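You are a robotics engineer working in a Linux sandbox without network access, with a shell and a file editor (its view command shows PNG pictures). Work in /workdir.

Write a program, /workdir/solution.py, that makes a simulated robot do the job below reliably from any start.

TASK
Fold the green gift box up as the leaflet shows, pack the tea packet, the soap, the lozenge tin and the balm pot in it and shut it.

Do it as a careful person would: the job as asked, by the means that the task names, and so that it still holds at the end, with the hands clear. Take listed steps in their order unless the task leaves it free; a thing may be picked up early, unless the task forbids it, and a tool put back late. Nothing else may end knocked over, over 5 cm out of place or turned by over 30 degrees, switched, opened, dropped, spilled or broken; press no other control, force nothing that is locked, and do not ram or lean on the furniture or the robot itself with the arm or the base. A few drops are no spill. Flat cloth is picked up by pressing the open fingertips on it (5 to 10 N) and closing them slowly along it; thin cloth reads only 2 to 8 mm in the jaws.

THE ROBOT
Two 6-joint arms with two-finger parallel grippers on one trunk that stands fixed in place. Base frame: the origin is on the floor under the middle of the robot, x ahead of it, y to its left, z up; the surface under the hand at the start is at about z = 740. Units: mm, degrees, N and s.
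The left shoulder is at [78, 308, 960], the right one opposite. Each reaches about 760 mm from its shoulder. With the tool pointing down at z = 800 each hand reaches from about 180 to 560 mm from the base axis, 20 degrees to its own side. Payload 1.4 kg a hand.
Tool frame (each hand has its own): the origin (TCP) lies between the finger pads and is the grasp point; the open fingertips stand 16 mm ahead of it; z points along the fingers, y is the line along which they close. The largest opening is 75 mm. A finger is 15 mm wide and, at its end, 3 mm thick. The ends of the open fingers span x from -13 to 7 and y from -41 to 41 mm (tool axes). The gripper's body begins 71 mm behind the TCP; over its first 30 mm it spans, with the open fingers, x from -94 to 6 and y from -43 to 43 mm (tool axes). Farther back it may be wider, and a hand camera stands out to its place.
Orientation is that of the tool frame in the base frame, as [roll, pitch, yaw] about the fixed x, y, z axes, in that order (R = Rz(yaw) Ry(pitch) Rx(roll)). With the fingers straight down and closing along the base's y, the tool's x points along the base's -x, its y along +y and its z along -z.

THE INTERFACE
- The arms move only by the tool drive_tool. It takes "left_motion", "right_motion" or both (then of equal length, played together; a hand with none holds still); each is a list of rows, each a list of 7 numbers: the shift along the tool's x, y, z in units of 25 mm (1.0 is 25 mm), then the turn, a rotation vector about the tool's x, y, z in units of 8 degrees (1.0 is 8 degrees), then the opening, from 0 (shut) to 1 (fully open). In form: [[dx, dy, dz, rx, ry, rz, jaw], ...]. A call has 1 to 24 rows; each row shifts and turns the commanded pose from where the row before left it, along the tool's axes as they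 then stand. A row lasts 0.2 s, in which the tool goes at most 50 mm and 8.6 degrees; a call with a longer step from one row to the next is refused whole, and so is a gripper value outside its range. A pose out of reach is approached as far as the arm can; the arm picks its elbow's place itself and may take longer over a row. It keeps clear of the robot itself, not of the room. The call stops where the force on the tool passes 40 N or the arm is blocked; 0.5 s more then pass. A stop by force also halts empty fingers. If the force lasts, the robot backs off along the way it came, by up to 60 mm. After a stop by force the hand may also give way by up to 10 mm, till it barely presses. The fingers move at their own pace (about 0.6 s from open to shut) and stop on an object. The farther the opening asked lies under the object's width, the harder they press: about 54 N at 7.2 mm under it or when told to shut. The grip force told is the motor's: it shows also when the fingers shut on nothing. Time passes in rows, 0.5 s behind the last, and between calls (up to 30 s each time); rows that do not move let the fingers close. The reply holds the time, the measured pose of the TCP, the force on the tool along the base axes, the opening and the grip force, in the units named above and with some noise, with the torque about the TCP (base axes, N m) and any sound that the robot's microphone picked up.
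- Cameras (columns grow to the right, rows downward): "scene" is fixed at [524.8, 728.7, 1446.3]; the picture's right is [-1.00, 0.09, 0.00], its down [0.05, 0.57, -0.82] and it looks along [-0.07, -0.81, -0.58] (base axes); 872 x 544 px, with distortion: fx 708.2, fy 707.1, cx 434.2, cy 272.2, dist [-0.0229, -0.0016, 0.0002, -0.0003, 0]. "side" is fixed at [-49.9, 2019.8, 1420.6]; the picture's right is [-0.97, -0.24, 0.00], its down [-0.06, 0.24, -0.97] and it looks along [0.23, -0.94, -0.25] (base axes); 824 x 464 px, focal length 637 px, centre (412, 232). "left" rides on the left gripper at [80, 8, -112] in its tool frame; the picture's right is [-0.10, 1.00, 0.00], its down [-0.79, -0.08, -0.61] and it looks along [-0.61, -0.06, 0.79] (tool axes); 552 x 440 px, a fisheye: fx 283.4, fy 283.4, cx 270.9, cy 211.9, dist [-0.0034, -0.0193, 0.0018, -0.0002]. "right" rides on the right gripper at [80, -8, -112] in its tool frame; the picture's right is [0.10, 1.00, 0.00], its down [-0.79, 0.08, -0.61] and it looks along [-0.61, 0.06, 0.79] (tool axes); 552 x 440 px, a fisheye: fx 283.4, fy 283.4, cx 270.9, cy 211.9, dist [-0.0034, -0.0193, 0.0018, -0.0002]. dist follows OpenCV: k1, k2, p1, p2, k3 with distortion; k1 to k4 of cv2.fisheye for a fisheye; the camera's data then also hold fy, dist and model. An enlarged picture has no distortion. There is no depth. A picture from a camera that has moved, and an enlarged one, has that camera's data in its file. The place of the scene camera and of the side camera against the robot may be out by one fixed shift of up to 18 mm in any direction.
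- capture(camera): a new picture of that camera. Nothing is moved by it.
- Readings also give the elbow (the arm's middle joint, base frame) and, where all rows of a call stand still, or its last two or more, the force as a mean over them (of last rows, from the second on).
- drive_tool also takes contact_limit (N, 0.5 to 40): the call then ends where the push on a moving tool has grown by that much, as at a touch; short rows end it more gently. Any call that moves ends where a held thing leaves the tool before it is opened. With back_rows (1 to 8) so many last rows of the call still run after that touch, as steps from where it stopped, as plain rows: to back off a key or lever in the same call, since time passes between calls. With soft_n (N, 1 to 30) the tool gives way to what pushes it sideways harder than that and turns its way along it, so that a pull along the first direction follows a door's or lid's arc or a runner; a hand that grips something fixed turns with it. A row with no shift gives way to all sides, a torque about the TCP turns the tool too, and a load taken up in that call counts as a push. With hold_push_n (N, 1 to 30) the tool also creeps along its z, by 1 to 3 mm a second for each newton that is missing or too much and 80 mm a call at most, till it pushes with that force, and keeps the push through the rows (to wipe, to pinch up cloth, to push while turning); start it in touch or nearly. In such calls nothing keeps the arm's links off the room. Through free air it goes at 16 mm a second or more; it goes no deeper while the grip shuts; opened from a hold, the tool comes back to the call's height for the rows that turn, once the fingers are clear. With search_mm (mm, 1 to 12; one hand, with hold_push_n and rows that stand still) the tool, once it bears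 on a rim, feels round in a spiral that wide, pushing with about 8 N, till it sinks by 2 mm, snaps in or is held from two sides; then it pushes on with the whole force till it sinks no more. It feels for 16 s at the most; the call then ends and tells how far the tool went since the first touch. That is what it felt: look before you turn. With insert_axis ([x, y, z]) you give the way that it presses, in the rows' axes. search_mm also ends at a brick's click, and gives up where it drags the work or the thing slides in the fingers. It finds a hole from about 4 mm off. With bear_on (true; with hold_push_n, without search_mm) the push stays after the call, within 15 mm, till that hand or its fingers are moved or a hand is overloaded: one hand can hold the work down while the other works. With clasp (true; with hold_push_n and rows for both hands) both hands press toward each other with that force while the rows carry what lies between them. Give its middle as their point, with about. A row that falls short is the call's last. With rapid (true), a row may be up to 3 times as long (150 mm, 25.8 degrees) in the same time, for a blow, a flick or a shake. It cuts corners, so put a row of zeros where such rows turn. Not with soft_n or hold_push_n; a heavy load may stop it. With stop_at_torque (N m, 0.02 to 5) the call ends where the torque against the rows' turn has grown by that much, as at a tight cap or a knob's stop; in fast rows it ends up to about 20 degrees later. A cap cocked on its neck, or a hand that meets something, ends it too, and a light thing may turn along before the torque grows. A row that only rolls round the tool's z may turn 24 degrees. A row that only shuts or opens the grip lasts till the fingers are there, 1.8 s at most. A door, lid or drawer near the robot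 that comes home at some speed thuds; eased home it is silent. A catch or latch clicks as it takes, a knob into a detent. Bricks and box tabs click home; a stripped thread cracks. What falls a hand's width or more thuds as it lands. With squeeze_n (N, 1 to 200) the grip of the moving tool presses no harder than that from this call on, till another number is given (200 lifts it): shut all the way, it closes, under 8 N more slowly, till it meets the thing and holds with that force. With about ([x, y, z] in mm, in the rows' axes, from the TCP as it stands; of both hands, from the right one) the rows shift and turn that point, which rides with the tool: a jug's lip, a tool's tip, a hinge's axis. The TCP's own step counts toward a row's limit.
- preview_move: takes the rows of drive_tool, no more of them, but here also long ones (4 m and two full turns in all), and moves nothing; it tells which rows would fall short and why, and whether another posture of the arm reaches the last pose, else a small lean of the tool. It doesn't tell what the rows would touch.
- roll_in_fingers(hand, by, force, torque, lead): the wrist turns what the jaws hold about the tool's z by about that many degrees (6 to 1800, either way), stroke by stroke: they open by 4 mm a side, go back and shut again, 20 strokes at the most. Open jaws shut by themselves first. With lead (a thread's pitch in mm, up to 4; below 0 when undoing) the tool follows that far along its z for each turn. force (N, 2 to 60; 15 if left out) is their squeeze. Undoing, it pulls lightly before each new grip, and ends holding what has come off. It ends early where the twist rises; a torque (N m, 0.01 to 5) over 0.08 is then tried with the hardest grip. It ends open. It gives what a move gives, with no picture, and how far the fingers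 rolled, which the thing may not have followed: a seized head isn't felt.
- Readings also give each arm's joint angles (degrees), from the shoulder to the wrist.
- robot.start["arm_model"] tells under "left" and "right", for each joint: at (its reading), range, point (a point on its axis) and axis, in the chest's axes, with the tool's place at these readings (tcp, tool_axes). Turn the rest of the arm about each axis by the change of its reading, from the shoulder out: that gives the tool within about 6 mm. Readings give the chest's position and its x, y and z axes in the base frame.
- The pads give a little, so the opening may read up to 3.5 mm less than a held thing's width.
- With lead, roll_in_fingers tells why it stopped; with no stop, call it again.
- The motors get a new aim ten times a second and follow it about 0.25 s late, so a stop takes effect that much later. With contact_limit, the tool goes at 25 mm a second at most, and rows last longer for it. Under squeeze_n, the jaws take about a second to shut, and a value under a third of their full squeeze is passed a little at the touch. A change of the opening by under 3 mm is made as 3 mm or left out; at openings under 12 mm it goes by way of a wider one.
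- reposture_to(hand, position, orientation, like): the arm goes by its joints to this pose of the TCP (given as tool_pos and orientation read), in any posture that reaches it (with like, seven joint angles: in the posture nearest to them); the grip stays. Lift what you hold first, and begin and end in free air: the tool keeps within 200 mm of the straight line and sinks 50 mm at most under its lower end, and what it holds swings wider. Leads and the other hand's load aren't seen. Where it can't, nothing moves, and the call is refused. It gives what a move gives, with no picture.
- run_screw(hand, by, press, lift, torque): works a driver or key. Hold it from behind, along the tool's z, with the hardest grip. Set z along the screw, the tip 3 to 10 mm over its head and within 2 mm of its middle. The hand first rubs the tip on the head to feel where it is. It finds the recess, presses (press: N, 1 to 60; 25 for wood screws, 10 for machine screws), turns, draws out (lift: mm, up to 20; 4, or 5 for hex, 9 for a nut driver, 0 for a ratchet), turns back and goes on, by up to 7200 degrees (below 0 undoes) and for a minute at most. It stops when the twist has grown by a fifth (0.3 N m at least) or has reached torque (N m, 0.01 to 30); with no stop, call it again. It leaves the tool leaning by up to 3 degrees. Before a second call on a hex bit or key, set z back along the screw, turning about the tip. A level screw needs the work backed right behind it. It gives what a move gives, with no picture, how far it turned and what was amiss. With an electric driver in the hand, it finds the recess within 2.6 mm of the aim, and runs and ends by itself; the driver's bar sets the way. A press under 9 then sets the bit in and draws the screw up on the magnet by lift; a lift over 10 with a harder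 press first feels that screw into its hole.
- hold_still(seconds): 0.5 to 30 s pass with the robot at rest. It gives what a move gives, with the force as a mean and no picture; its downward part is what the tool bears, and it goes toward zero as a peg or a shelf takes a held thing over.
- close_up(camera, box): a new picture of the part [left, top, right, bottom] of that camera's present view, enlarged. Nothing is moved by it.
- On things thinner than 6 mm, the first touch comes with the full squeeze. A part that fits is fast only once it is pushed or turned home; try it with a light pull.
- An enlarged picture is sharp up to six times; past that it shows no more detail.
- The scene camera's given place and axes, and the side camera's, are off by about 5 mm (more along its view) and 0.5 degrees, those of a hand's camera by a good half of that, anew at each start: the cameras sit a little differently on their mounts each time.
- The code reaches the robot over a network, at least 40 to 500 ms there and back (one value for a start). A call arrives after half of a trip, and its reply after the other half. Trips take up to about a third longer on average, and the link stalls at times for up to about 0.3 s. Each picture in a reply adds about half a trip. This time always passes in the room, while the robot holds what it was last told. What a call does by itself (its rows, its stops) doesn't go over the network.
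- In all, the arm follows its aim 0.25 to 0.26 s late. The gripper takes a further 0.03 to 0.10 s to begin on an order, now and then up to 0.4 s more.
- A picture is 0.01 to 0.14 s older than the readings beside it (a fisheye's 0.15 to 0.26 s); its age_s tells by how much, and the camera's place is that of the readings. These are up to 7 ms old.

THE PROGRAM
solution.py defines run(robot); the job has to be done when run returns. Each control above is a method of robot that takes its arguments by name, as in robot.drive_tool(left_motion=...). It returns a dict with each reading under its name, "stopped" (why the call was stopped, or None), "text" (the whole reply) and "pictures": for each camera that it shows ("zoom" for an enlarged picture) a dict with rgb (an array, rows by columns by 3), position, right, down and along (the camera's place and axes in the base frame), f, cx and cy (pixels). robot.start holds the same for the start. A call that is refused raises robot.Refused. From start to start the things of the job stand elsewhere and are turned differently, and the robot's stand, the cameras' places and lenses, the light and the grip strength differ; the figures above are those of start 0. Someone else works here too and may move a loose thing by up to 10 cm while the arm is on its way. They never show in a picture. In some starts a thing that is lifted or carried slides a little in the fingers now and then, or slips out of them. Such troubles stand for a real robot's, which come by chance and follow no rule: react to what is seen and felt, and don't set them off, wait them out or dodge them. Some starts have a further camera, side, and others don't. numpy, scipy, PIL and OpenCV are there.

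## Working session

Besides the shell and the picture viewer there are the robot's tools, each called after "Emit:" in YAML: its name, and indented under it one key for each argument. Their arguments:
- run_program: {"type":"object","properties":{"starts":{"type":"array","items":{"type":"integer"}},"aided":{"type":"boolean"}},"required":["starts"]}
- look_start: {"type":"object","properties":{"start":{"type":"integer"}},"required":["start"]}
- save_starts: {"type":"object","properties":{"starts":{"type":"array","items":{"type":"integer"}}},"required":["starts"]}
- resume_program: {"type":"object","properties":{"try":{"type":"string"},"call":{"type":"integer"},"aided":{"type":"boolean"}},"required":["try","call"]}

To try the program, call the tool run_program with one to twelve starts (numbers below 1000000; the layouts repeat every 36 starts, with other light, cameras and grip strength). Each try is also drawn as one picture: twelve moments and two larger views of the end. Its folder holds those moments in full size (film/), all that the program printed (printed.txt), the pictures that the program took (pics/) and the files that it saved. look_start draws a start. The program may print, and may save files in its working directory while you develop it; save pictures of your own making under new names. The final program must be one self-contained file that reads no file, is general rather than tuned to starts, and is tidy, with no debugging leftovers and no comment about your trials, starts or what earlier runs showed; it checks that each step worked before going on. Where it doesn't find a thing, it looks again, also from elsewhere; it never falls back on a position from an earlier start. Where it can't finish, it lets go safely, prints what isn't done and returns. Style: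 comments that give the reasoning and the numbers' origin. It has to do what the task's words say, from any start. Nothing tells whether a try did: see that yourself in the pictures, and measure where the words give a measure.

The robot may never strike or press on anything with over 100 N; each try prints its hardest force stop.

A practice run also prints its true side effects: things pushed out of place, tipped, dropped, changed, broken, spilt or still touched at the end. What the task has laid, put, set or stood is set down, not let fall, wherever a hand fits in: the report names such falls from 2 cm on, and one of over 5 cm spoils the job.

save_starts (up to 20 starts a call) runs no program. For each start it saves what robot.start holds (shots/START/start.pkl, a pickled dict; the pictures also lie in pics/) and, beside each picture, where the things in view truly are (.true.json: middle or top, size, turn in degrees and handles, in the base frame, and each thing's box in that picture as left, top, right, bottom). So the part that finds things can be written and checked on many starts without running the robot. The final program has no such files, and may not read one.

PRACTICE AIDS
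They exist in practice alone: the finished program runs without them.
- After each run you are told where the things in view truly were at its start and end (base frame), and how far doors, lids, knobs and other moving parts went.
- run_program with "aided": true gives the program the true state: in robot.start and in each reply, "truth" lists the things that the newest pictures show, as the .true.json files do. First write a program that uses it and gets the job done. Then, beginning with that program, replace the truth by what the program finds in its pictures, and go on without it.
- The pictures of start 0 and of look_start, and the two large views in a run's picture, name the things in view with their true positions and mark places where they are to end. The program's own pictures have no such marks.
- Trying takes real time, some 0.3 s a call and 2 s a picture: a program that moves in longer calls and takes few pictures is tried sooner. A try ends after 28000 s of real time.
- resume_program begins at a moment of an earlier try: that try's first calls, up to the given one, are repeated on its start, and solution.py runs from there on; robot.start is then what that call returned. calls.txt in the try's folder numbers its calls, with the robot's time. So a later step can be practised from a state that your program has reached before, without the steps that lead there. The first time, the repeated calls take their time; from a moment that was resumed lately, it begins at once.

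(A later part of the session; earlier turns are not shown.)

```bash
cd /workdir/src; cat e_bench.py g_job.py h_run.py
```

```text
# --------------------------------------------------------------------------
# The workplace: looking, getting about, and keeping the box within reach
# --------------------------------------------------------------------------

X, Y = np.eye(3)[:2]
WALL = 48.4   # the box's height


def pad(side, width):
    """The tip of one finger's pad (tool axes); side is +1 or -1 along the tool's y."""
    return TIP + [0, side * width / 2, 0]


def hand(point, closing, pointing=-UP, at=TIP):
    """The tool's pose with its point `at` at a point, and its y and z as given."""
    x = unit(np.cross(closing, pointing))
    return frame(x, np.cross(unit(pointing), x), unit(pointing), point) @ shift(*-np.asarray(at))


def down(toward, tilt):
    """The direction that leans from straight down toward a level one."""
    return toward * sin(tilt) - UP * cos(tilt)


def stand(foot, toward, tilt, width, side, press=0.0):
    """One fingertip at `foot`; the other lies `toward` from it, raised by a tilt of the hand."""
    at = pad(-side, width)
    return Way(hand(foot, side * down(toward, tilt + 90), down(toward, tilt), at), width, -press * UP, at)


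def bearing(way, press):
    """Way points that land on a way point lightly, and then press."""
    return [way._replace(force=-part * UP) for part in (0, 3, 3, press)]


def leaning(arm, point, roll=0.0, least=0):
    """The most upright open hand that the arm can hold at a point, leaning away from the shoulder."""
    out = arm.outward(point)
    upright = hand(point, turn(UP * (90 + roll))[:3, :3] @ out)
    poses = np.array([turn(np.cross(out, UP) * tilt, point) @ upright for tilt in range(least, 61, 5)])
    return Way(poses[np.minimum(arm.slack(poses), 30).argmax()], WIDE)


class Bench:
    """The robot at the table. Way points are in the box's axes unless a method says otherwise."""

    def __init__(self, robot):
        self.rig = Rig(robot)
        self.left, self.right = self.rig.arms
        self.box = Tracker(self.rig)
        self.lying = {}   # where each of the goods was last seen outside the box
        self.packed = set()
        self.board = None   # the middle of the board on which the goods lie
        self.rims = self.bounds = None   # the lines round the free part of the table

    def at(self, x, y, z=0.0):
        """A point of the box in the base frame."""
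        return apply(self.box.pose, (x, y, z))

    def clearance(self):
        """A height at which the fingertips pass over the box and the goods."""
        return max(self.box.outline()[:, 2].max(), TABLE + 30) + 40

    def go(self, arm, way):
        """Travel to a way point in the base frame."""
        self.rig.move(arm, *self.rig.route(arm, way, self.clearance()), speed=45)

    def play(self, arm, *ways, **options):
        self.rig.move(arm, *(placed(self.box.pose, way) for way in ways), **options)

    def hover(self, arm, way, most=20):
        """Go above a way point with open fingers, and check that no corner is over `most` mm off."""
        way, before = placed(self.box.pose, way), self.box.outline()
        self.go(arm, lifted(way._replace(jaw=WIDE), self.clearance() - way.pose[2, 3]))
        self.look(arm)
        if np.linalg.norm(self.box.outline() - before, axis=1).max() > most:
            raise Setback("the box is not as it was seen before")

    def land(self, arm, way):
        """Come down to a way point that is still in free air."""
        self.rig.settle(arm)
        self.play(arm, way, speed=25)
        self.rig.settle(arm)

    def park(self, arm):
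        """Take a hand out of the other's way and out of the scene camera's view of the work."""
        rest = leaning(arm, arm.points[0] * [1, 1, 0] + [230, 60 if arm is self.left else -130, TABLE + 200])
        if gap(arm.way.pose, rest.pose)[0] > 1:
            self.go(arm, rest)

    def view(self, arm, target, roll=0.0, tilt=0, height=110.0):
        """Bring the hand's camera to where it looks at a point of the base frame."""
        # The camera looks ahead by about 35 degrees, and 560 mm is an easy reach.
        back = max(0.7 * (height - 110), np.linalg.norm((target - arm.points[0])[:2]) - 560)
        self.go(arm, leaning(arm, target + UP * height - arm.outward(target) * back, roll, tilt))

    def glance(self, *arms, scene=False):
        """Bring the box's state up to date without moving; False where it isn't found."""
        if self.box.look(*arms, scene=scene):
            return True
        self.box.expect_place(doubt=40)   # someone may have moved it by 100 mm
        return self.box.look(*arms, scene=True)

    def look(self, *arms, scene=False):
        """Glance at the box; where that fails, search for it from above."""
        if self.glance(*arms, scene=scene):
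            return
        self.withdraw()
        for roll in (0, 70, -70):
            self.view(self.right, self.at(0, 60), roll, height=220)
            if self.box.look(self.right, scene=True):
                raise Setback("the box had to be searched for")
        raise Trouble("the box is lost from sight")

    def withdraw(self):
        """Let go and take both hands away."""
        for arm in self.rig.arms:
            free = Way(arm.pose, min(WIDE, max(20, arm.width + 8)))
            rise = max(0.0, self.clearance() - free.pose[2, 3])
            for ahead in (0, 30):   # close to the trunk a hand can only rise away from it
                with suppress(Setback):
                    self.rig.move(arm, free, free, placed(shift(ahead, 0, rise), free), speed=20)
                    break
        for arm in self.rig.arms:
            with suppress(Setback):
                self.park(arm)

    def achieve(self, done, action, tries):
        """Repeat an action until it is seen to have worked."""
        for _ in range(tries):
            if done():
                return
            try:
                action()
            except Setback as setback:
                print("Trying again:", setback)
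                self.withdraw()
                self.box.expect_place(doubt=15)
                with suppress(Setback):
                    self.view(self.right, self.at(0, 30), height=170)
                    self.look(self.right, scene=True)
        if not done():
            raise Trouble(f"it did not come right in {tries} tries")

    def overviews(self):
        """Pairs of pictures, a hand's from above and the scene camera's, that cover the table."""
        self.park(self.left)
        self.park(self.right)
        scene = self.box.capture()
        for arm, y, roll in ((self.left, 100, 0), (self.right, -120, 0), (self.left, 200, -40),
                             (self.right, 20, 40), (self.right, -300, 0)):
            self.park(self.other(arm))
            self.view(arm, np.array([440, y, TABLE]), roll, height=220)
            yield [self.box.capture(arm), scene]

    def locate(self, *goods):
        """Find goods that lie anywhere before the robot."""
        for pictures in self.overviews():
            found = {good.name: find_good(pictures, good, np.array([420, 0, BOARD]), 380, self.board)
                     for good in goods}
            self.lying.update({name: pose for name, pose in found.items() if pose is not None})
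            goods = [good for good in goods if found[good.name] is None]
            if not goods:
                return
        raise Trouble(f"the {goods[0].name} is not to be seen")

    def survey(self):
        """Find the blank, the goods and the free part of the table."""
        box = self.box
        if not any(box.find_flat_blank(picture) > 0.3 and box.learn([picture])
                   for pictures in chain([[box.capture()]], self.overviews()) for picture in pictures):
            raise Trouble("the blank is not to be seen")
        # Views in several postures of the wrists teach the hands' errors.
        pictures = []
        for arm, views in ((self.right, ((0, 120, 0, 0), (60, 0, 75, 0), (60, 180, -75, 25))),
                           (self.left, ((60, -170, 0, 0), (0, -150, -60, 0)))):
            self.park(self.other(arm))
            for x, y, roll, tilt in views:
                with suppress(Setback):
                    self.view(arm, self.at(x, y), roll, tilt)
                    self.look(arm, scene=bool(roll))   # a hand's first view may be 40 mm off the scene's
                    pictures += box.latest
        self.locate(*GOODS)
        # The board is under 200 mm long: what lies far from the rest is a cloth of the same colour.
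        self.board = np.median([pose[:3, 3] for pose in self.lying.values()], 0)
        for good in GOODS:
            if np.linalg.norm(self.lying[good.name][:3, 3] - self.board) > 130:
                self.locate(good)
        self.park(self.left)
        box.place_cameras(*pictures)
        self.rims, self.bounds = find_room(pictures, box.outline(), np.array([*self.lying.values()])[:, :3, 3])

    def other(self, arm):
        return self.left if arm is self.right else self.right

    def slack(self, places, plan):
        """For each place of the box, the millimetres to spare in reach and room.

        A plan gives for each arm the way points that it has to reach.
        """
        slacks, low = [], []
        for arm, ways in plan.items():
            for way in ways:
                slacks.append(arm.slack(places @ way.pose, placed(self.box.pose, way)))
                tips = apply(way.pose, [pad(side, way.jaw + 10) for side in (1, -1)])
                low += [tip for tip in tips if tip[2] < 10]

        def inside(points, lines):
            return (lines @ places @ np.c_[points, np.ones(len(points))].T).min((1, 2))

        # Flaps may hang over the table's edge; the base, the lid's middle and fingertips may not.
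        return np.min([*slacks, inside([*corners((-70, 70), (-70, 70), [0]), (0, 250, 0), *low], self.rims),
                       inside([*apply(inv(self.box.pose), self.box.outline()), *low], self.bounds)], 0)

    def arrange(self, *needs):
        """Move the box, if need be, to where one plan of each need can be carried out.

        A need is a dict of plans. Gives the key of the first need's best plan.
        """
        def slack(places):
            return np.min([np.max([self.slack(places, plan) for plan in need.values()], 0) for need in needs], 0)

        for least in (6, -3):   # a second move where the first has fallen short
            here = self.box.pose[None]
            if slack(here) >= least:
                break
            grips = [way for way in self.handles() if self.right.slack(here @ way.pose) > 0]
            steps = np.array(corners(*[range(-180, 181, 12)] * 2, range(-70, 71, 5) if grips else [0]))
            places = lying(*(steps + self.box.state[Tracker.PLACE]).T)
            room = self.slack(places, {})
            roomy = room >= min(0, room.max() - 15)
            places, spare = places[roomy], slack(places[roomy])
            if grips:
                spare = np.minimum(spare, np.max([self.right.slack(places @ way.pose) + 15 for way in grips], 0))
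            best = (np.minimum(spare, 25) - 0.03 * np.linalg.norm(steps[roomy] * [1, 1, 2], axis=1)).argmax()
            if spare[best] < slack(here) + 8:   # a smaller gain is lost in the move's own error
                break
            self.carry(places[best], grips) if grips else self.slide(places[best])
        return max(needs[0], key=lambda key: min(20, self.slack(self.box.pose[None], needs[0][key])))

    def slide(self, goal):
        """Draw the blank over the table under a fingertip, which cannot turn it."""
        arm, box = self.right, self.box
        across = np.cross(UP, arm.outward(self.at(0, 30))) @ box.pose[:3, :3]
        way = stand(np.array([0, 30, HALF]), across, 0, 10, 1)
        self.go(arm, placed(box.pose, lifted(way, 70)))
        self.land(arm, lifted(way, 8))
        # The pad grips the card better than the table does, which takes 0.75 of the press.
        force = 6 * (0.75 * unit((goal - box.pose)[:3, 3]) - UP)
        self.play(arm, *bearing(way, 6))
        self.rig.move(arm, *(placed(pose, way)._replace(force=force) for pose in (box.pose, goal)), speed=12)
        box.expect_place(shift(*(arm.pose - arm.way.pose)[:3, 3]) @ goal, 15)
        self.rig.move(arm, Way(arm.pose), lifted(Way(arm.pose, WIDE), 100))
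        self.look(arm, scene=True)

    def handles(self):
        """Ways for the open hand to stand astride a raised side, the nearer side first."""
        height = 28 if self.packed else 18   # above the goods
        return [Way(hand(PANELS[fold].hinge + height * UP, side * X, down(Y, tilt)), 40)
                for fold in ("right side", "left side") if self.box.angle(fold) > 70
                for tilt in (0, 15, -15) for side in (1, -1)]

    def carry(self, goal, grips):
        """Move the box by one of its sides."""
        arm, box = self.right, self.box
        free = max(grips, key=lambda way: min(10, *arm.slack(np.array([box.pose, goal]) @ way.pose)))
        self.park(self.left)
        self.hover(arm, free)
        self.land(arm, free)
        self.play(arm, free._replace(jaw=0), squeeze_n=20)
        self.rig.move(arm, placed(goal, free._replace(jaw=0)), speed=15, spin=4)
        box.expect_place(goal, 12)
        self.play(arm, free, free, lifted(free, 40), lifted(free._replace(jaw=WIDE), 90))
        self.look(arm, scene=True)


# --------------------------------------------------------------------------
# Packing, and the whole job
# --------------------------------------------------------------------------

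# A way to pack a thing: the hand and its tilt, which of the thing's
# axes the fingers close along, and the thing's turn in the box.
Grip = namedtuple("Grip", "arm tilt axis yaw")


def grip_way(good, grip):
    """The open hand about a thing, in the thing's axes, 4 mm above its foot."""
    closing = np.eye(3)[grip.axis]
    ahead = np.cross(closing, UP)
    return Way(hand(4 * UP - 5 * ahead, closing, down(ahead, grip.tilt)), good.size[grip.axis] + 18)


def place_of(good, yaw):
    return shift(*good.place, HALF) @ turn(UP * yaw)


def pick_turn(good, pose, grip):
    """The best way round to take a thing that lies at a pose, and the slack that leaves."""
    length, width, _ = good.size
    feet = np.array([pose @ turn(UP * yaw) for yaw in range(0, 360, 180 if length > width else 15)])
    arm, way = grip.arm, grip_way(good, grip)
    slack = np.minimum(arm.slack(feet @ way.pose), arm.slack(feet @ lifted(way, 40).pose))
    best = (np.minimum(slack, 25) - np.abs(arm.posture(feet @ way.pose)[:, 5]) / 20).argmax()
    return feet[best], slack[best]


class Job(Folder):
    def packing_plans(self, good):
        """The grips with which a thing can be taken, and what putting it in then needs."""
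        # Past 30 degrees the hand's camera would come down on the box's side.
        grips = [Grip(arm, tilt, axis, yaw) for axis in (1, 0) if good.size[axis] + 18 <= WIDE
                 for tilt in (15, 22, 8, 30) for arm in (self.right, self.left) for yaw in (0, 180)]
        # Held by its ends a thing leaves the fingers little room in the box: a last resort.
        slacks = [min(pick_turn(good, self.lying[good.name], grip)[1], 8 if grip.axis else -8) for grip in grips]
        return {grip: {grip.arm: [lifted(placed(place_of(good, grip.yaw), grip_way(good, grip)), height)
                                  for height in (0, 90)]}
                for grip, slack in zip(grips, slacks) if slack == max(slacks)}

    def see_good(self, good, arm, near, reach):
        """A thing's pose from a hand's picture and the scene camera's, or None."""
        around = near + np.array(corners(*[(-reach - 40, reach + 40)] * 2, [0]))
        pictures = self.box.capture(arm), self.box.close_up(around)
        return find_good([self.box.mask_walls(picture, near + 10 * UP) for picture in pictures], good, near, reach)

    def inspect(self, good, grip):
        """Look at a thing from right above, in case it has been moved; gives its pose."""
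        # If anything goes wrong from here on, the thing has to be searched for.
        foot, _ = pick_turn(good, self.lying.pop(good.name), grip)
        self.go(grip.arm, lifted(placed(foot, grip_way(good, grip)._replace(jaw=WIDE)), 70))
        seen = self.see_good(good, grip.arm, foot[:3, 3], 30)
        if seen is None:
            raise Setback(f"the {good.name} is not where it was")
        return seen

    def take(self, good, seen, grip):
        """Grip a thing, looking once more on the way down; gives its pose."""
        rig, arm, way, width = self.rig, grip.arm, grip_way(good, grip), good.size[grip.axis]
        foot, slack = pick_turn(good, seen, grip)
        if slack < -22:   # the margin that is kept for the elbow
            raise Setback(f"the {good.name} lies out of this hand's reach")
        height = 30
        if np.abs(apply(inv(self.box.pose), foot[:3, 3])[:2]).max() < 130:   # in the box or right beside it
            height, way = WALL + 10, way._replace(jaw=width + 12)
        wide = lifted(placed(foot, way._replace(jaw=WIDE)), height)
        rig.move(arm, *rig.route(arm, wide, wide.pose[2, 3] + 5), speed=15)
        rig.settle(arm)
        # The hand's own picture alone, since only that shares the hand's errors.
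        picture = self.box.mask_walls(self.box.capture(arm), foot[:3, 3] + 10 * UP)
        foot, share = fit_depth(picture, good, foot)
        if share < 0.3:
            raise Setback(f"the {good.name} is not between the fingers")
        rig.move(arm, placed(foot, lifted(way, height)), placed(foot, lifted(way, 24)), speed=12)
        rig.settle(arm)
        rig.move(arm, placed(foot, way), speed=6)
        if (arm.pose - arm.way.pose)[2, 3] > 9:
            raise Setback(f"a finger has landed on something beside the {good.name}")
        rig.move(arm, placed(foot, way._replace(jaw=0)), squeeze_n=good.squeeze)
        if not width - 6 < arm.width < width + 4:
            raise Setback(f"the fingers missed the {good.name}")
        return foot

    def bring(self, arm, way):
        """Carry a held thing to above a way point of the base frame, well clear of the walls."""
        height = TABLE + WALL + 50
        self.rig.move(arm, *self.rig.route(arm, lifted(way, height - apply(way.pose, TIP)[2]), height + TIP[2]),
                      speed=30, holding=True)

    def set_down(self, arm, way, width):
        """Lower a held thing until it bears, at a way point of the base frame, and let go."""
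        rig = self.rig
        rig.settle(arm, holding=True)
        rig.move(arm, lifted(way, 24), speed=14, holding=True)
        rig.settle(arm, holding=True)
        rig.move(arm, way, way._replace(force=-2 * UP), speed=6, holding=True)
        # The fingers open only 4 mm a side, to stay clear of the walls and the other goods.
        free = Way(arm.pose, width + 9)
        rig.move(arm, free, free, free, lifted(free, WALL), speed=15)
        rig.move(arm, lifted(free._replace(jaw=WIDE), 90))

    def transfer(self, good, seen, grip):
        """Take a thing and set it down at its place in the box; gives its new pose, or None."""
        box, arm, width = self.box, grip.arm, good.size[grip.axis]
        held = grip_way(good, grip)._replace(jaw=0)
        taken, inside = placed(self.take(good, seen, grip), held), placed(place_of(good, grip.yaw), held)
        try:
            self.bring(arm, placed(box.pose, inside))
            if not self.glance(arm):
                raise Setback("the box is not where it was")
            self.bring(arm, placed(box.pose, inside))
            self.set_down(arm, placed(box.pose, inside), width)
        except Setback:
            if arm.jaw == 0 and arm.width > width - 6:   # still held: never let it fall
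                self.bring(arm, taken)
                self.set_down(arm, taken, width)
            raise
        box.expect_place(doubt=3)
        self.look(arm)
        return self.see_good(good, arm, self.at(*good.place, HALF), 30)

    def pack(self, good):
        """Put a thing in the box, and note it as packed once it is seen to lie right."""
        if good.name not in self.lying:
            self.locate(good)
        waiting = [good] + [other for other in GOODS if other is not good and other.name in self.lying]
        grip = self.arrange(*map(self.packing_plans, waiting))
        self.park(self.other(grip.arm))
        seen = self.inspect(good, grip)
        if not fits_place(good, inv(self.box.pose) @ seen):
            seen = self.transfer(good, seen, grip)
        if seen is not None:
            if fits_place(good, inv(self.box.pose) @ seen):
                self.packed.add(good.name)
            else:
                self.lying[good.name] = seen

    def raise_flap(self, fold, least, tilt, hold):
        """Bring a side or a wing to stand by itself at `least` degrees."""
        def action():
            if self.box.angle(fold) < 50:
                self.pinch(fold, 135)
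            else:
                self.flatten(fold, tilt, hold)

        self.achieve(lambda: self.box.angle(fold) >= least, action, 12)

    def lift_flap(self, fold, least):
        """Bring a flap to `least` degrees and not far beyond."""
        self.achieve(lambda: self.flap(fold)[1] >= least,
                     lambda: self.pinch(fold, 2 * max(least + 3, self.flap(fold)[1] + 10)), 12)

    def pair(self, flap):
        """A pair of flaps, the right one first unless the trunk is in the way of that."""
        # Once the far flap stands, the blank can go farther off.
        return [f"right {flap}", f"left {flap}"][::1 if self.at(*PANELS[f"right {flap}"].hinge)[0] > 260 else -1]

    def fold_sides(self):
        # The flat ears keep a side from being laid over any farther than gives 85 degrees.
        for fold in self.pair("side"):
            self.raise_flap(fold, 79, 24, 8)

    def fold_ears(self, ends=("front", "back")):
        # A front ear has to end in the slit of the double wall; a back ear that
        # stands out would jam the back wall.
        for end in ends:
            least, hold, release = (76, 2, 92) if end == "front" else (84, 12, 106)
            for fold in (f"right {end} ear", f"left {end} ear"):
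                self.achieve(lambda: self.box.angle(fold) >= least, lambda: self.fold_ear(fold, hold, release), 5)

    def fold_front(self):
        box = self.box
        if box.locked:
            return
        if box.angle("front") < 10:
            self.lift_flap("inner", 50)
            self.achieve(lambda: box.angle("top") >= 40 and self.flap("inner")[1] >= 88, self.crease_top, 4)
        self.lift_flap("front", 38)
        self.achieve(lambda: box.angle("front") > 80 and self.rig.clicks >= 2, self.roll_front, 6)
        for fold, angle in TRAY.items():
            box.expect(fold, angle, 0.3)
        box.locked.update(TRAY)

    def fold_lid_flaps(self):
        # The wings have to lean in to miss the sides. The tuck is left springy:
        # pressing on the front wall from inside, it is what keeps the lid shut.
        for _ in range(2):   # once more for what the hand has brushed
            for fold in self.pair("wing"):
                self.raise_flap(fold, 90, 4, 1)
            self.lift_flap("tuck", 50)
        self.fold_ears(["back"])
        self.achieve(lambda: self.box.angle("back") >= 24, self.crease_back, 3)

    def pack_goods(self):
        for good in GOODS:
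            self.achieve(lambda: good.name in self.packed, lambda: self.pack(good), 6)

    def shut(self):
        self.achieve(lambda: self.box.angle("back") > 78 and self.box.angle("back") + self.box.angle("lid") > 174,
                     self.shut_lid, 4)
        for arm in self.rig.arms:
            self.park(arm)

    def steps(self):
        return [("find the blank and the goods", self.survey),
                ("fold the sides up", self.fold_sides),
                ("fold the ears in", self.fold_ears),
                ("fold the front wall and lock its tabs", self.fold_front),
                ("fold the lid's flaps", self.fold_lid_flaps),
                ("pack the goods", self.pack_goods),
                ("shut the box", self.shut)]


def fits_place(good, pose):
    """Whether a thing (box's axes) lies on the base, clear of the others' places and of the lid's flaps."""
    outline = apply(pose, good_outline(good)[0])[:, :2]
    return (pose[2, 3] < 12 and (np.abs(outline) < (73, 62)).all()
            and (np.abs(outline - good.place) < np.divide(good.size[:2], 2) + (10, 8)).all())



def run(robot):
    job = Job(robot)
    steps = job.steps()
    for index, (_, step) in enumerate(steps):
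        try:
            step()
        except (Trouble, robot.Refused) as trouble:
            with suppress(Trouble, robot.Refused):
                job.withdraw()
            print(f"Stopped because {trouble}. Not done: {'; '.join(what for what, _ in steps[index:])}.")
            return
    print("The box is folded, packed and shut.")
```

```bash
cd /workdir/src; cat f_fold.py
```

```text
# --------------------------------------------------------------------------
# Folding
# --------------------------------------------------------------------------

def set_after(peak):
    """The angle that a crease keeps of the largest one it had: about half, and 0.6 if held there."""
    return max(0.0, 0.53 * (peak - 4))


def astride(fold, side):
    """Makes way points with one fingertip `foot` mm inside a crease and the other beyond it."""
    panel = PANELS[fold]
    # The fingers are wedges of 37 degrees: set upright, they pass between the ears, and the wings.
    aside = turn((0, -18 * abs(panel.out[1]), 0), TIP)

    def way(foot, tilt, width, press=0.0):
        standing = stand(panel.hinge + HALF * UP - foot * panel.out, panel.out, tilt, width, side, press)
        return standing._replace(pose=standing.pose @ aside)

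    return way


# Which way the tool's y points where it matters: clear of the ears, and of the tuck.
SIDES = {"front": [1], "top": [1], "inner": [1], "right wing": [1], "left wing": [-1]}
# The tray's folds once the tabs are home, as measured on the folded box.
TRAY = {"front": 89.6, "top": 84, "inner": 96, "right side": 89.3, "left side": 89.3,
        "right front ear": 90, "left front ear": 90}
# The same for the lid, which sinks until its wings stand on the base.
SHUT = {"back": 87.7, "lid": 94.8, "tuck": 85}
SPRUNG = {fold: set_after(90) for fold in ("back", "lid")}   # a lid that has not held


class Folder(Bench):
    """The ways of folding the card. Each ends with a look at what it has done."""

    def flap(self, fold):
        """A flap's length, and its angle to the table."""
        panel = PANELS[fold]
        if fold == "inner":
            return 47.5, self.box.angle("top") + self.box.angle("inner")
        if fold == "front":   # the finger meets the far crease of the wall's top
            return 53.0, self.box.angle("front") + 4
        return ((panel.outline - panel.hinge[:2]) @ panel.out[:2]).max(), self.box.angle(fold)

    def straddle(self, fold, foot, tilt):
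        """Get the box to where the right hand can tilt astride a crease; gives its way maker."""
        ways = [astride(fold, side) for side in SIDES.get(fold, (1, -1))]
        return self.arrange({way: {self.right: [lifted(way(foot, 0, WIDE), 70), way(foot, 0, WIDE, 20),
                                                way(foot, tilt, 50, 20)]} for way in ways})

    def see_flap(self, fold, angle, doubt):
        """Look at a flap that has been worked on; what hangs on it may have been bent too."""
        self.box.expect_place()
        for other in FOLDS:
            if fold in lineage(other) and other != "top":
                self.box.expect(other, doubt=8)
            elif "front" in lineage(fold) and "side" in other:   # the hand may have brushed them
                self.box.expect(other, doubt=5)
        self.box.expect(fold, angle, doubt)
        self.look(self.right, scene=True)

    def pinch(self, fold, most):
        """Turn a flap up, to `most` degrees, between a finger on its parent and one behind its edge.

        A low flap only comes up a little and slips off, but keeps a part of
        that, so each pinch gets a better hold than the one before.
        """
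        arm, press, squeeze = self.right, 22.0, 14   # pressed harder than pulled, the inner fingertip stays put
        way = self.straddle(fold, 25, 32)
        length, start = self.flap(fold)
        edge = length * max(0, cos(start))
        low = start < 10   # then the outer fingertip has to bear on the table to catch the edge
        first = -2.5 if low else 2
        foot = min(WIDE - edge - (6 if low else 3), 0.85 * length)
        wide = way(foot if low else min(foot, WIDE - edge - 15), first, WIDE)
        self.hover(arm, wide)
        self.land(arm, lifted(wide, 6))
        landed = way(foot, first, WIDE, press)
        landed = landed._replace(at=pad(-np.sign(landed.at[1]), 30)) if low else landed
        self.play(arm, lifted(landed, 4), *bearing(landed, press), speed=10)
        width, jaw = foot + edge, foot + edge - 32
        self.play(arm, way(foot, first, width, press)._replace(jaw=jaw, at=landed.at), squeeze_n=squeeze)
        # While the edge sticks to the pad, tilting the hand about the inner fingertip
        # turns the flap. Once it leads the hand by 50 degrees it slides, and the jaws shut.
        ways, tilt, lead = [way(foot, 4, width, press)._replace(jaw=jaw)], 4, start
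        while tilt < 40 and (lead < 56 or tilt < 24):
            if not arm.reaches(placed(self.box.pose, way(foot, tilt + 4, width, press))):
                break
            tilt += 4
            lead = asin(min(0.95, sin(start - first) + foot * (sin(tilt) - sin(first)) / length))
            width = min(width, foot * cos(tilt) + length * cos(lead))
            ways.append(way(foot, tilt, width - 4, press)._replace(jaw=jaw))
        self.play(arm, *ways)
        peak = tilt + lead
        if lead > 46 or (lead > 30 and arm.width < jaw + 2):
            # The card and the pads' give take 5 mm of the opening.
            least = np.clip(foot * cos(tilt) + length * cos(most - tilt) + 5, 9, max(9, arm.width))
            self.play(arm, *(way(foot, tilt, w, press) for w in np.linspace(arm.width, least, 8)[1:]), squeeze_n=20)
            peak = tilt + acos((arm.width - 5 - foot * cos(tilt)) / length)
        opening = np.linspace(arm.width, WIDE, int((WIDE - arm.width) / 15) + 2)
        self.play(arm, *(way(foot, tilt, w, 6) for w in opening), way(foot, tilt, WIDE),
                  lifted(way(foot - 8, tilt, WIDE), 15), lifted(way(20, tilt / 2, WIDE), length + 15),
                  lifted(way(foot, 0, WIDE), length + 50))
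        kept = (start + set_after(peak)) / 2
        if fold == "inner":   # the stiffer crease next to it takes a sixth
            self.box.expect("top", kept / 6, 4)
            kept *= 5 / 6
        self.see_flap(fold, kept, 8 + abs(set_after(peak) - start) / 4)

    def flatten(self, fold, tilt, hold):
        """Lay a half raised flap over onto its parent, so that it springs back to upright.

        The hand's `tilt` sets how low the outer fingertip holds it for `hold` seconds.
        """
        arm = self.right
        length, start = self.flap(fold)
        foot = length + 7
        way = self.straddle(fold, foot, 26)
        wide = way(min(foot, WIDE - length * cos(start) - 15), 6, WIDE)
        self.hover(arm, wide)
        self.land(arm, lifted(wide, 6))
        self.play(arm, lifted(way(foot, 8, WIDE), 4), *bearing(way(foot, 8, WIDE), 18), speed=10)
        self.play(arm, *(way(foot, 24, width, 18) for width in range(62, 19, -6)), squeeze_n=25)
        if tilt < 24:
            self.play(arm, way(foot, tilt, 22, 18), way(foot, tilt, 22, 18)._replace(at=TIP))
        self.rig.wait(hold)
        self.play(arm, way(foot, 24, 20, 10), *(way(foot, 24, width, 8) for width in range(30, 76, 9)),
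                  way(foot, 16, WIDE), lifted(way(40, 12, WIDE), 20), lifted(way(40, 0, WIDE), length + 50))
        self.see_flap(fold, 90, 8)

    def fold_ear(self, fold, hold, release):
        """Take an ear by its faces and roll the wrist about its upright crease.

        It is held at 165 degrees for `hold` seconds, and let go at `release`
        degrees, since bending it back any farther would undo the crease.
        """
        box, panel = self.box, PANELS[fold]
        inward = -np.sign(panel.hinge[0]) * X
        corner = -86.3 * inward + panel.hinge[1] * Y
        up = -down(inward, 90 - np.clip(box.angle(panel.parent), 87, 90))
        axis = up * np.cross(panel.out, inward)[2]
        length, start = self.flap(fold)
        # The wrist's range leaves one way round for each ear: the fingers' broad
        # side points to the tip of a right ear, and to the crease of a left one.
        ahead, radius, height = (-panel.out, 30, 22) if fold.startswith("right") else (panel.out, length - 4, 28)
        flat = hand(corner + height * up + radius * panel.out, np.cross(ahead, up), -up)

        def way(angle, jaw=0.0, press=0.0):
            # Pressing down through the ear keeps the box from turning along.
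            pose = turn(axis * angle, corner) @ flat
            return Way(pose, jaw, -press * UP, apply(inv(pose), corner - panel.out * max(0, angle) * 0.3))

        keys = [lifted(way(start), 60), way(80), way(165, 0, 14)]
        arm = self.arrange({arm: {arm: keys} for arm in (self.right, self.left)})
        self.park(self.other(arm))
        self.hover(arm, way(start))
        start = box.angle(fold)
        self.land(arm, way(start, 40))
        self.play(arm, way(start), squeeze_n=40)
        self.play(arm, *(way(angle, 0, 6 + angle / 20) for angle in np.linspace(start, 165, 14)))
        self.rig.wait(hold)
        self.play(arm, *(way(angle, 0, (angle - 70) / 8) for angle in np.linspace(150, release, 4)),
                  way(release), way(release, 30), way(release, 30), lifted(way(release, 30), 55))
        self.play(arm, lifted(way(50, WIDE), 80))   # from here the ear is not seen edge on
        box.expect_place(doubt=15)
        box.expect(panel.parent)
        box.expect(fold, 80, 20)
        self.look(arm, scene=True)
        self.park(self.left)

    def crease_top(self):
        """Crease the wall's top, which is too narrow to yield before the inner wall does.

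        The fingertips clamp the 6 mm strip right at the table, like a folding brake, and tip it.
        """
        arm, press = self.right, 22.0
        way = self.straddle("top", 10, 40)
        self.hover(arm, way(18, 2, WIDE))
        self.land(arm, lifted(way(18, 2, WIDE), 6))
        self.play(arm, *bearing(way(18, 2, WIDE), press), speed=10)
        self.play(arm, way(18, 10, 50, press), way(18, 10, 30, press), squeeze_n=200)
        for hold in (0, 0, 0, 0, 3, 15):   # each round gains on the last, up to 105 degrees
            self.play(arm, way(18, 0, 24, press), way(8, 0, 12, press), way(1, 0, 2, press)._replace(jaw=0), speed=6)
            self.play(arm, way(1, 40, 2, 14)._replace(jaw=0))
            self.rig.wait(hold + 0.5)
            self.play(arm, way(4, 15, 14), lifted(way(18, 0, 34), 3))
            self.play(arm, *bearing(way(18, 0, 34), press), speed=10)
        self.play(arm, way(18, 0, 34), lifted(way(15, 0, 60), 90), lifted(way(15, 0, WIDE), 100))
        self.box.expect("inner", 40)
        self.see_flap("top", 58, 1)

    def roll_front(self):
        """Stand the front wall up and roll the inner wall over the ears, with the left hand.

        One fingertip follows the wall's outside while the other leads the inner
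        wall over and down; the right hand holds the base meanwhile.
        """
        left, right, box = self.left, self.right, self.box
        start = box.angle("front")

        def way(aside, front, radius, lean, width, force=(0, 0), off=2.0):
            at = pad(1, width)
            point = PANELS["front"].hinge + 10 * X - radius * down(Y, 90 - front) + off * down(Y, -front)
            # Leaning sideways gives the reach that is lost as the hand comes upright.
            tilt = aside * np.clip(1 - lean / 30, 0, 1)
            pose = hand(point, -down(Y, lean + 90), down(Y, lean) * cos(tilt) - X * sin(tilt), at)
            return Way(pose, width, (0, *force), at)

        rolling = [(start, 85, 52, 52, (0, 0), 9), (start, 37, 52, 52, (0, 0), 9), (start + 5, 37, 52, 45),
                   (70, 37, 42, 45, (2, 0)), (90, 37, 30, 45, (4, 0)), (90, 37, 0, 42, (4, -2)),
                   (90, 26, 0, 31, (2, -4)), (90, 18, 0, 19, (1, -2))]
        leaving = [(90, 16, 0, 30, (0, 0), 12), (90, 70, 0, 50, (0, 0), 22), (70, 130, 20, WIDE, (0, 0), 22)]
        pin = stand(np.array([18, 30, HALF]), -Y, 30, 14, 1, 16)
        aside = self.arrange({aside: {left: [way(aside, *key) for key in rolling + leaving], right: [pin]}
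                              for aside in (30, 40)})
        first, *rest = (way(aside, *key) for key in rolling)
        self.go(right, placed(box.pose, lifted(pin, 70)))
        self.land(right, lifted(pin, 8))
        self.play(right, *bearing(pin, 16))
        box.expect_place(doubt=4)
        self.hover(left, first, 40)   # the inner wall is hard to make out
        self.land(left, first)
        for step in rest:   # the pause after each lets the soft arm catch up
            self.play(left, step, speed=12, squeeze_n=200)
        # Light strokes down the inner wall draw the tabs over the base and into their
        # slots. A hard squeeze would flatten the wall's top and lift them out.
        clicks = self.rig.clicks
        for lean, squeeze in ((0, 8), (-8, 8), (-8, 8), (-12, 10), (-8, 12), (-12, 16), (-8, 8)):
            if self.rig.clicks < clicks + 2:
                loose = way(aside, 90, 18, lean, 20, off=5 - lean / 2)
                shut = way(aside, 90, 18, lean, 8 - lean / 2, off=1 - lean / 2)._replace(jaw=0)
                self.play(left, loose, speed=12)
                self.play(left, shut, shut, shut, squeeze_n=squeeze)
                # The push is eased before the fingers open, or they would shoot down on the base.
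                self.play(left, *(shut._replace(force=-push * UP) for push in (22, 22, 22, 22, 22, 10)))
                self.play(left, shut._replace(jaw=20, force=-10 * UP), loose._replace(force=-8 * UP), loose)
        self.play(left, *(way(aside, *key) for key in leaving), speed=15, squeeze_n=200)
        self.play(right, lifted(pin, 0), lifted(pin, 60))
        self.park(right)
        box.expect_place()
        box.watch_creases("front", "top")
        box.outcomes = [TRAY, {"front": 50, "inner": 55}]   # held, or sprung open again
        self.look(left, scene=True)
        self.park(left)
        if box.angle("front") > 80:
            self.press_tabs()
        else:   # green against green, these two do not show
            box.expect("top", 58)
            box.expect("inner", 55)

    def press_tabs(self):
        """Press on the wall's top: it takes about 25 N to click the tabs into their slots."""
        arm = self.right
        end = np.array([-2.5, 0, 14.8])   # the middle of the fingers' ends, which slope by 12 degrees
        ways = {side: Way(hand((0, -72, WALL + 2), side * X, -UP, end) @ turn((0, 12, 0), end), 3, -28 * UP, end)
                for side in (1, -1)}
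        way = ways[self.arrange({side: {arm: [lifted(way, 40), way]} for side, way in ways.items()})]
        self.hover(arm, way)
        self.land(arm, lifted(way, 8))
        self.play(arm, *bearing(way, 28), way, way)
        self.play(arm, lifted(way, 0), lifted(way._replace(jaw=WIDE), 60))
        self.box.expect_place(doubt=4)
        self.look(arm, scene=True)

    def crease_back(self):
        """Break the crease of the back wall by tipping the empty tray over it.

        Otherwise a push on the lid would bend only the lid's own crease.
        """
        arm, hinge = self.right, PANELS["back"].hinge
        first = hand((0, -72.6, 24), -Y, down(-X, 33))

        def way(angle, jaw=0.0):
            pose = turn(-X * angle, hinge) @ first
            return Way(pose, jaw, -1.5 * sin(angle) * UP, apply(inv(pose), hinge))

        self.arrange({"back": {arm: [lifted(way(0), 60), way(0), way(40), way(78)]}})
        self.hover(arm, way(0))
        self.land(arm, way(0, 45))
        self.play(arm, way(0), squeeze_n=30)
        tipping = [way(angle) for angle in np.linspace(0, 78, 12)]
        self.play(arm, *tipping)
        self.rig.wait(8)
        self.play(arm, *tipping[::-1], way(0), way(0, 45), way(0, 45), lifted(way(0, 45), 50), lifted(way(0, WIDE), 90))
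        self.box.expect_place(doubt=10)
        self.box.expect("back", 32, 10)   # the lid's weight takes a few degrees
        self.box.expect("lid")
        self.look(arm, scene=True)

    def shut_lid(self):
        """Wipe the back wall and the lid over with the right hand; the left leads the tuck in."""
        left, right, box = self.left, self.right, self.box

        def finger(y, z, lean, push=0.0):
            return Way(hand((0, y, z), -Y, down(Y, lean)), 3, push * Y)

        def wiper(back, lid, radius=62, push=0.0, pull=0.0, off=0.0):
            # One fingertip is on the lid, `radius` from its crease; the other trails
            # it to the middle of the back wall and holds that upright.
            angles = [{"back": back, "lid": lid}.get(fold, 0) for fold in FOLDS]
            pose = panel_poses(np.eye(4), angles)[NAMES.index("lid")]
            point = apply(pose, PANELS["lid"].hinge + (0, radius, -2 - off))
            span = (0, 77, 32) - point
            lean = min(50, heading(span[1], -span[2]) % 360)
            width = np.clip(min(np.linalg.norm(span), (point[2] - 30) / sin(lean)), 3, WIDE)
            at = pad(1, width)
            tool = hand(point, down(-Y, lean + 90), down(-Y, lean) * cos(25) - X * sin(25), at)
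            return Way(tool, width, pose[:3, 2] * push - pull * Y, at)

        back, lid = box.angle("back"), box.angle("lid")
        keys = [(back, lid, 120, 0, 0, 20), (back + 5, lid, 120, 0.3, 0, 0), (85, lid, 95, 1, 0, 0),
                (90, max(25, lid), 65, 1.6, 0, 0), (90, max(52, lid), 62, 1.8, 0, 0), (90, 66, 62, 1.8, 0.5, 0)]
        behind, fence = wiper(back, lid, 185, off=20), finger(-80, 25, 45)
        # The side of the finger takes the tuck's edge along its arc, over the front wall.
        top = 72 + 0.7 * max(0, 50 - box.angle("tuck"))
        leading = [finger(y, z, 20, push) for y, z, push in (
            (-108, top, 0), (-101, top - 1, 0), (-94, top - 2, 0.2), (-88, 68, 0.5), (-82, 66, 1),
            (-76, 63, 1.5), (-70, 62, 2), (-65, 61, 2.5), (-60, 61, 3))]
        leaving = [wiper(90, 45, 90, off=25), wiper(45, 40, 160, off=30)]
        self.arrange({"lid": {right: [behind, wiper(90, 90), *leaving, *(wiper(*key) for key in keys)],
                              left: [fence, leading[-1]]}})
        self.park(left)
        self.go(right, placed(box.pose, behind))
        self.land(right, wiper(*keys[0]))
        self.hover(left, finger(-102, 25, 45))
        self.land(left, finger(-102, 25, 45))
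        self.play(left, fence, speed=10)   # it keeps the box from sliding away
        box.watch_creases("back", "lid", "right side", "left side")
        for fold, angle in SPRUNG.items():   # from here on the hands have to clear an upright lid
            box.expect(fold, angle, 15)
        box.expect("tuck", doubt=12)
        for a, b in zip(keys, keys[1:]):
            self.play(right, *(wiper(*key) for key in np.linspace(a, b, 5)[1:]), speed=12)
        self.play(left, finger(-120, 35, 45), finger(-115, top, 20))
        self.rig.settle(left)
        for lefts, rights in (
                (leading, [wiper(90, 68, 62, 1.8, pull) for pull in np.linspace(0.5, 2, 9)]),
                ([finger(-62, 56, 20, 3)], [wiper(90, lid, 62, lid / 4 - 15, 2) for lid in np.linspace(68, 82, 6)]),
                ([finger(-70, 56, 20, 1), finger(-95, 60, 20)], [wiper(90, 85, 62, 5, 1.5)])):
            self.rig.move_both({left: [placed(box.pose, way) for way in lefts],
                                right: [placed(box.pose, way) for way in rights]}, speed=8)
        self.play(right, wiper(90, 90, 62, 6, 1.5), wiper(90, 90, 62, 10, 1.5), speed=8)
        self.rig.wait(15)   # the creases settle, and then the tuck's friction holds the lid
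        free = wiper(90, 90)._replace(pose=shift(0, 10, 8) @ wiper(90, 90).pose)
        # The hand goes back the way it came, since the lid may follow it.
        self.play(right, wiper(90, 90), free, *leaving)
        self.play(left, finger(-110, 130, 30)._replace(jaw=WIDE))
        self.park(right)
        box.expect_place(doubt=10)
        box.outcomes = [SHUT, SPRUNG]
        self.look(left, scene=True)
```

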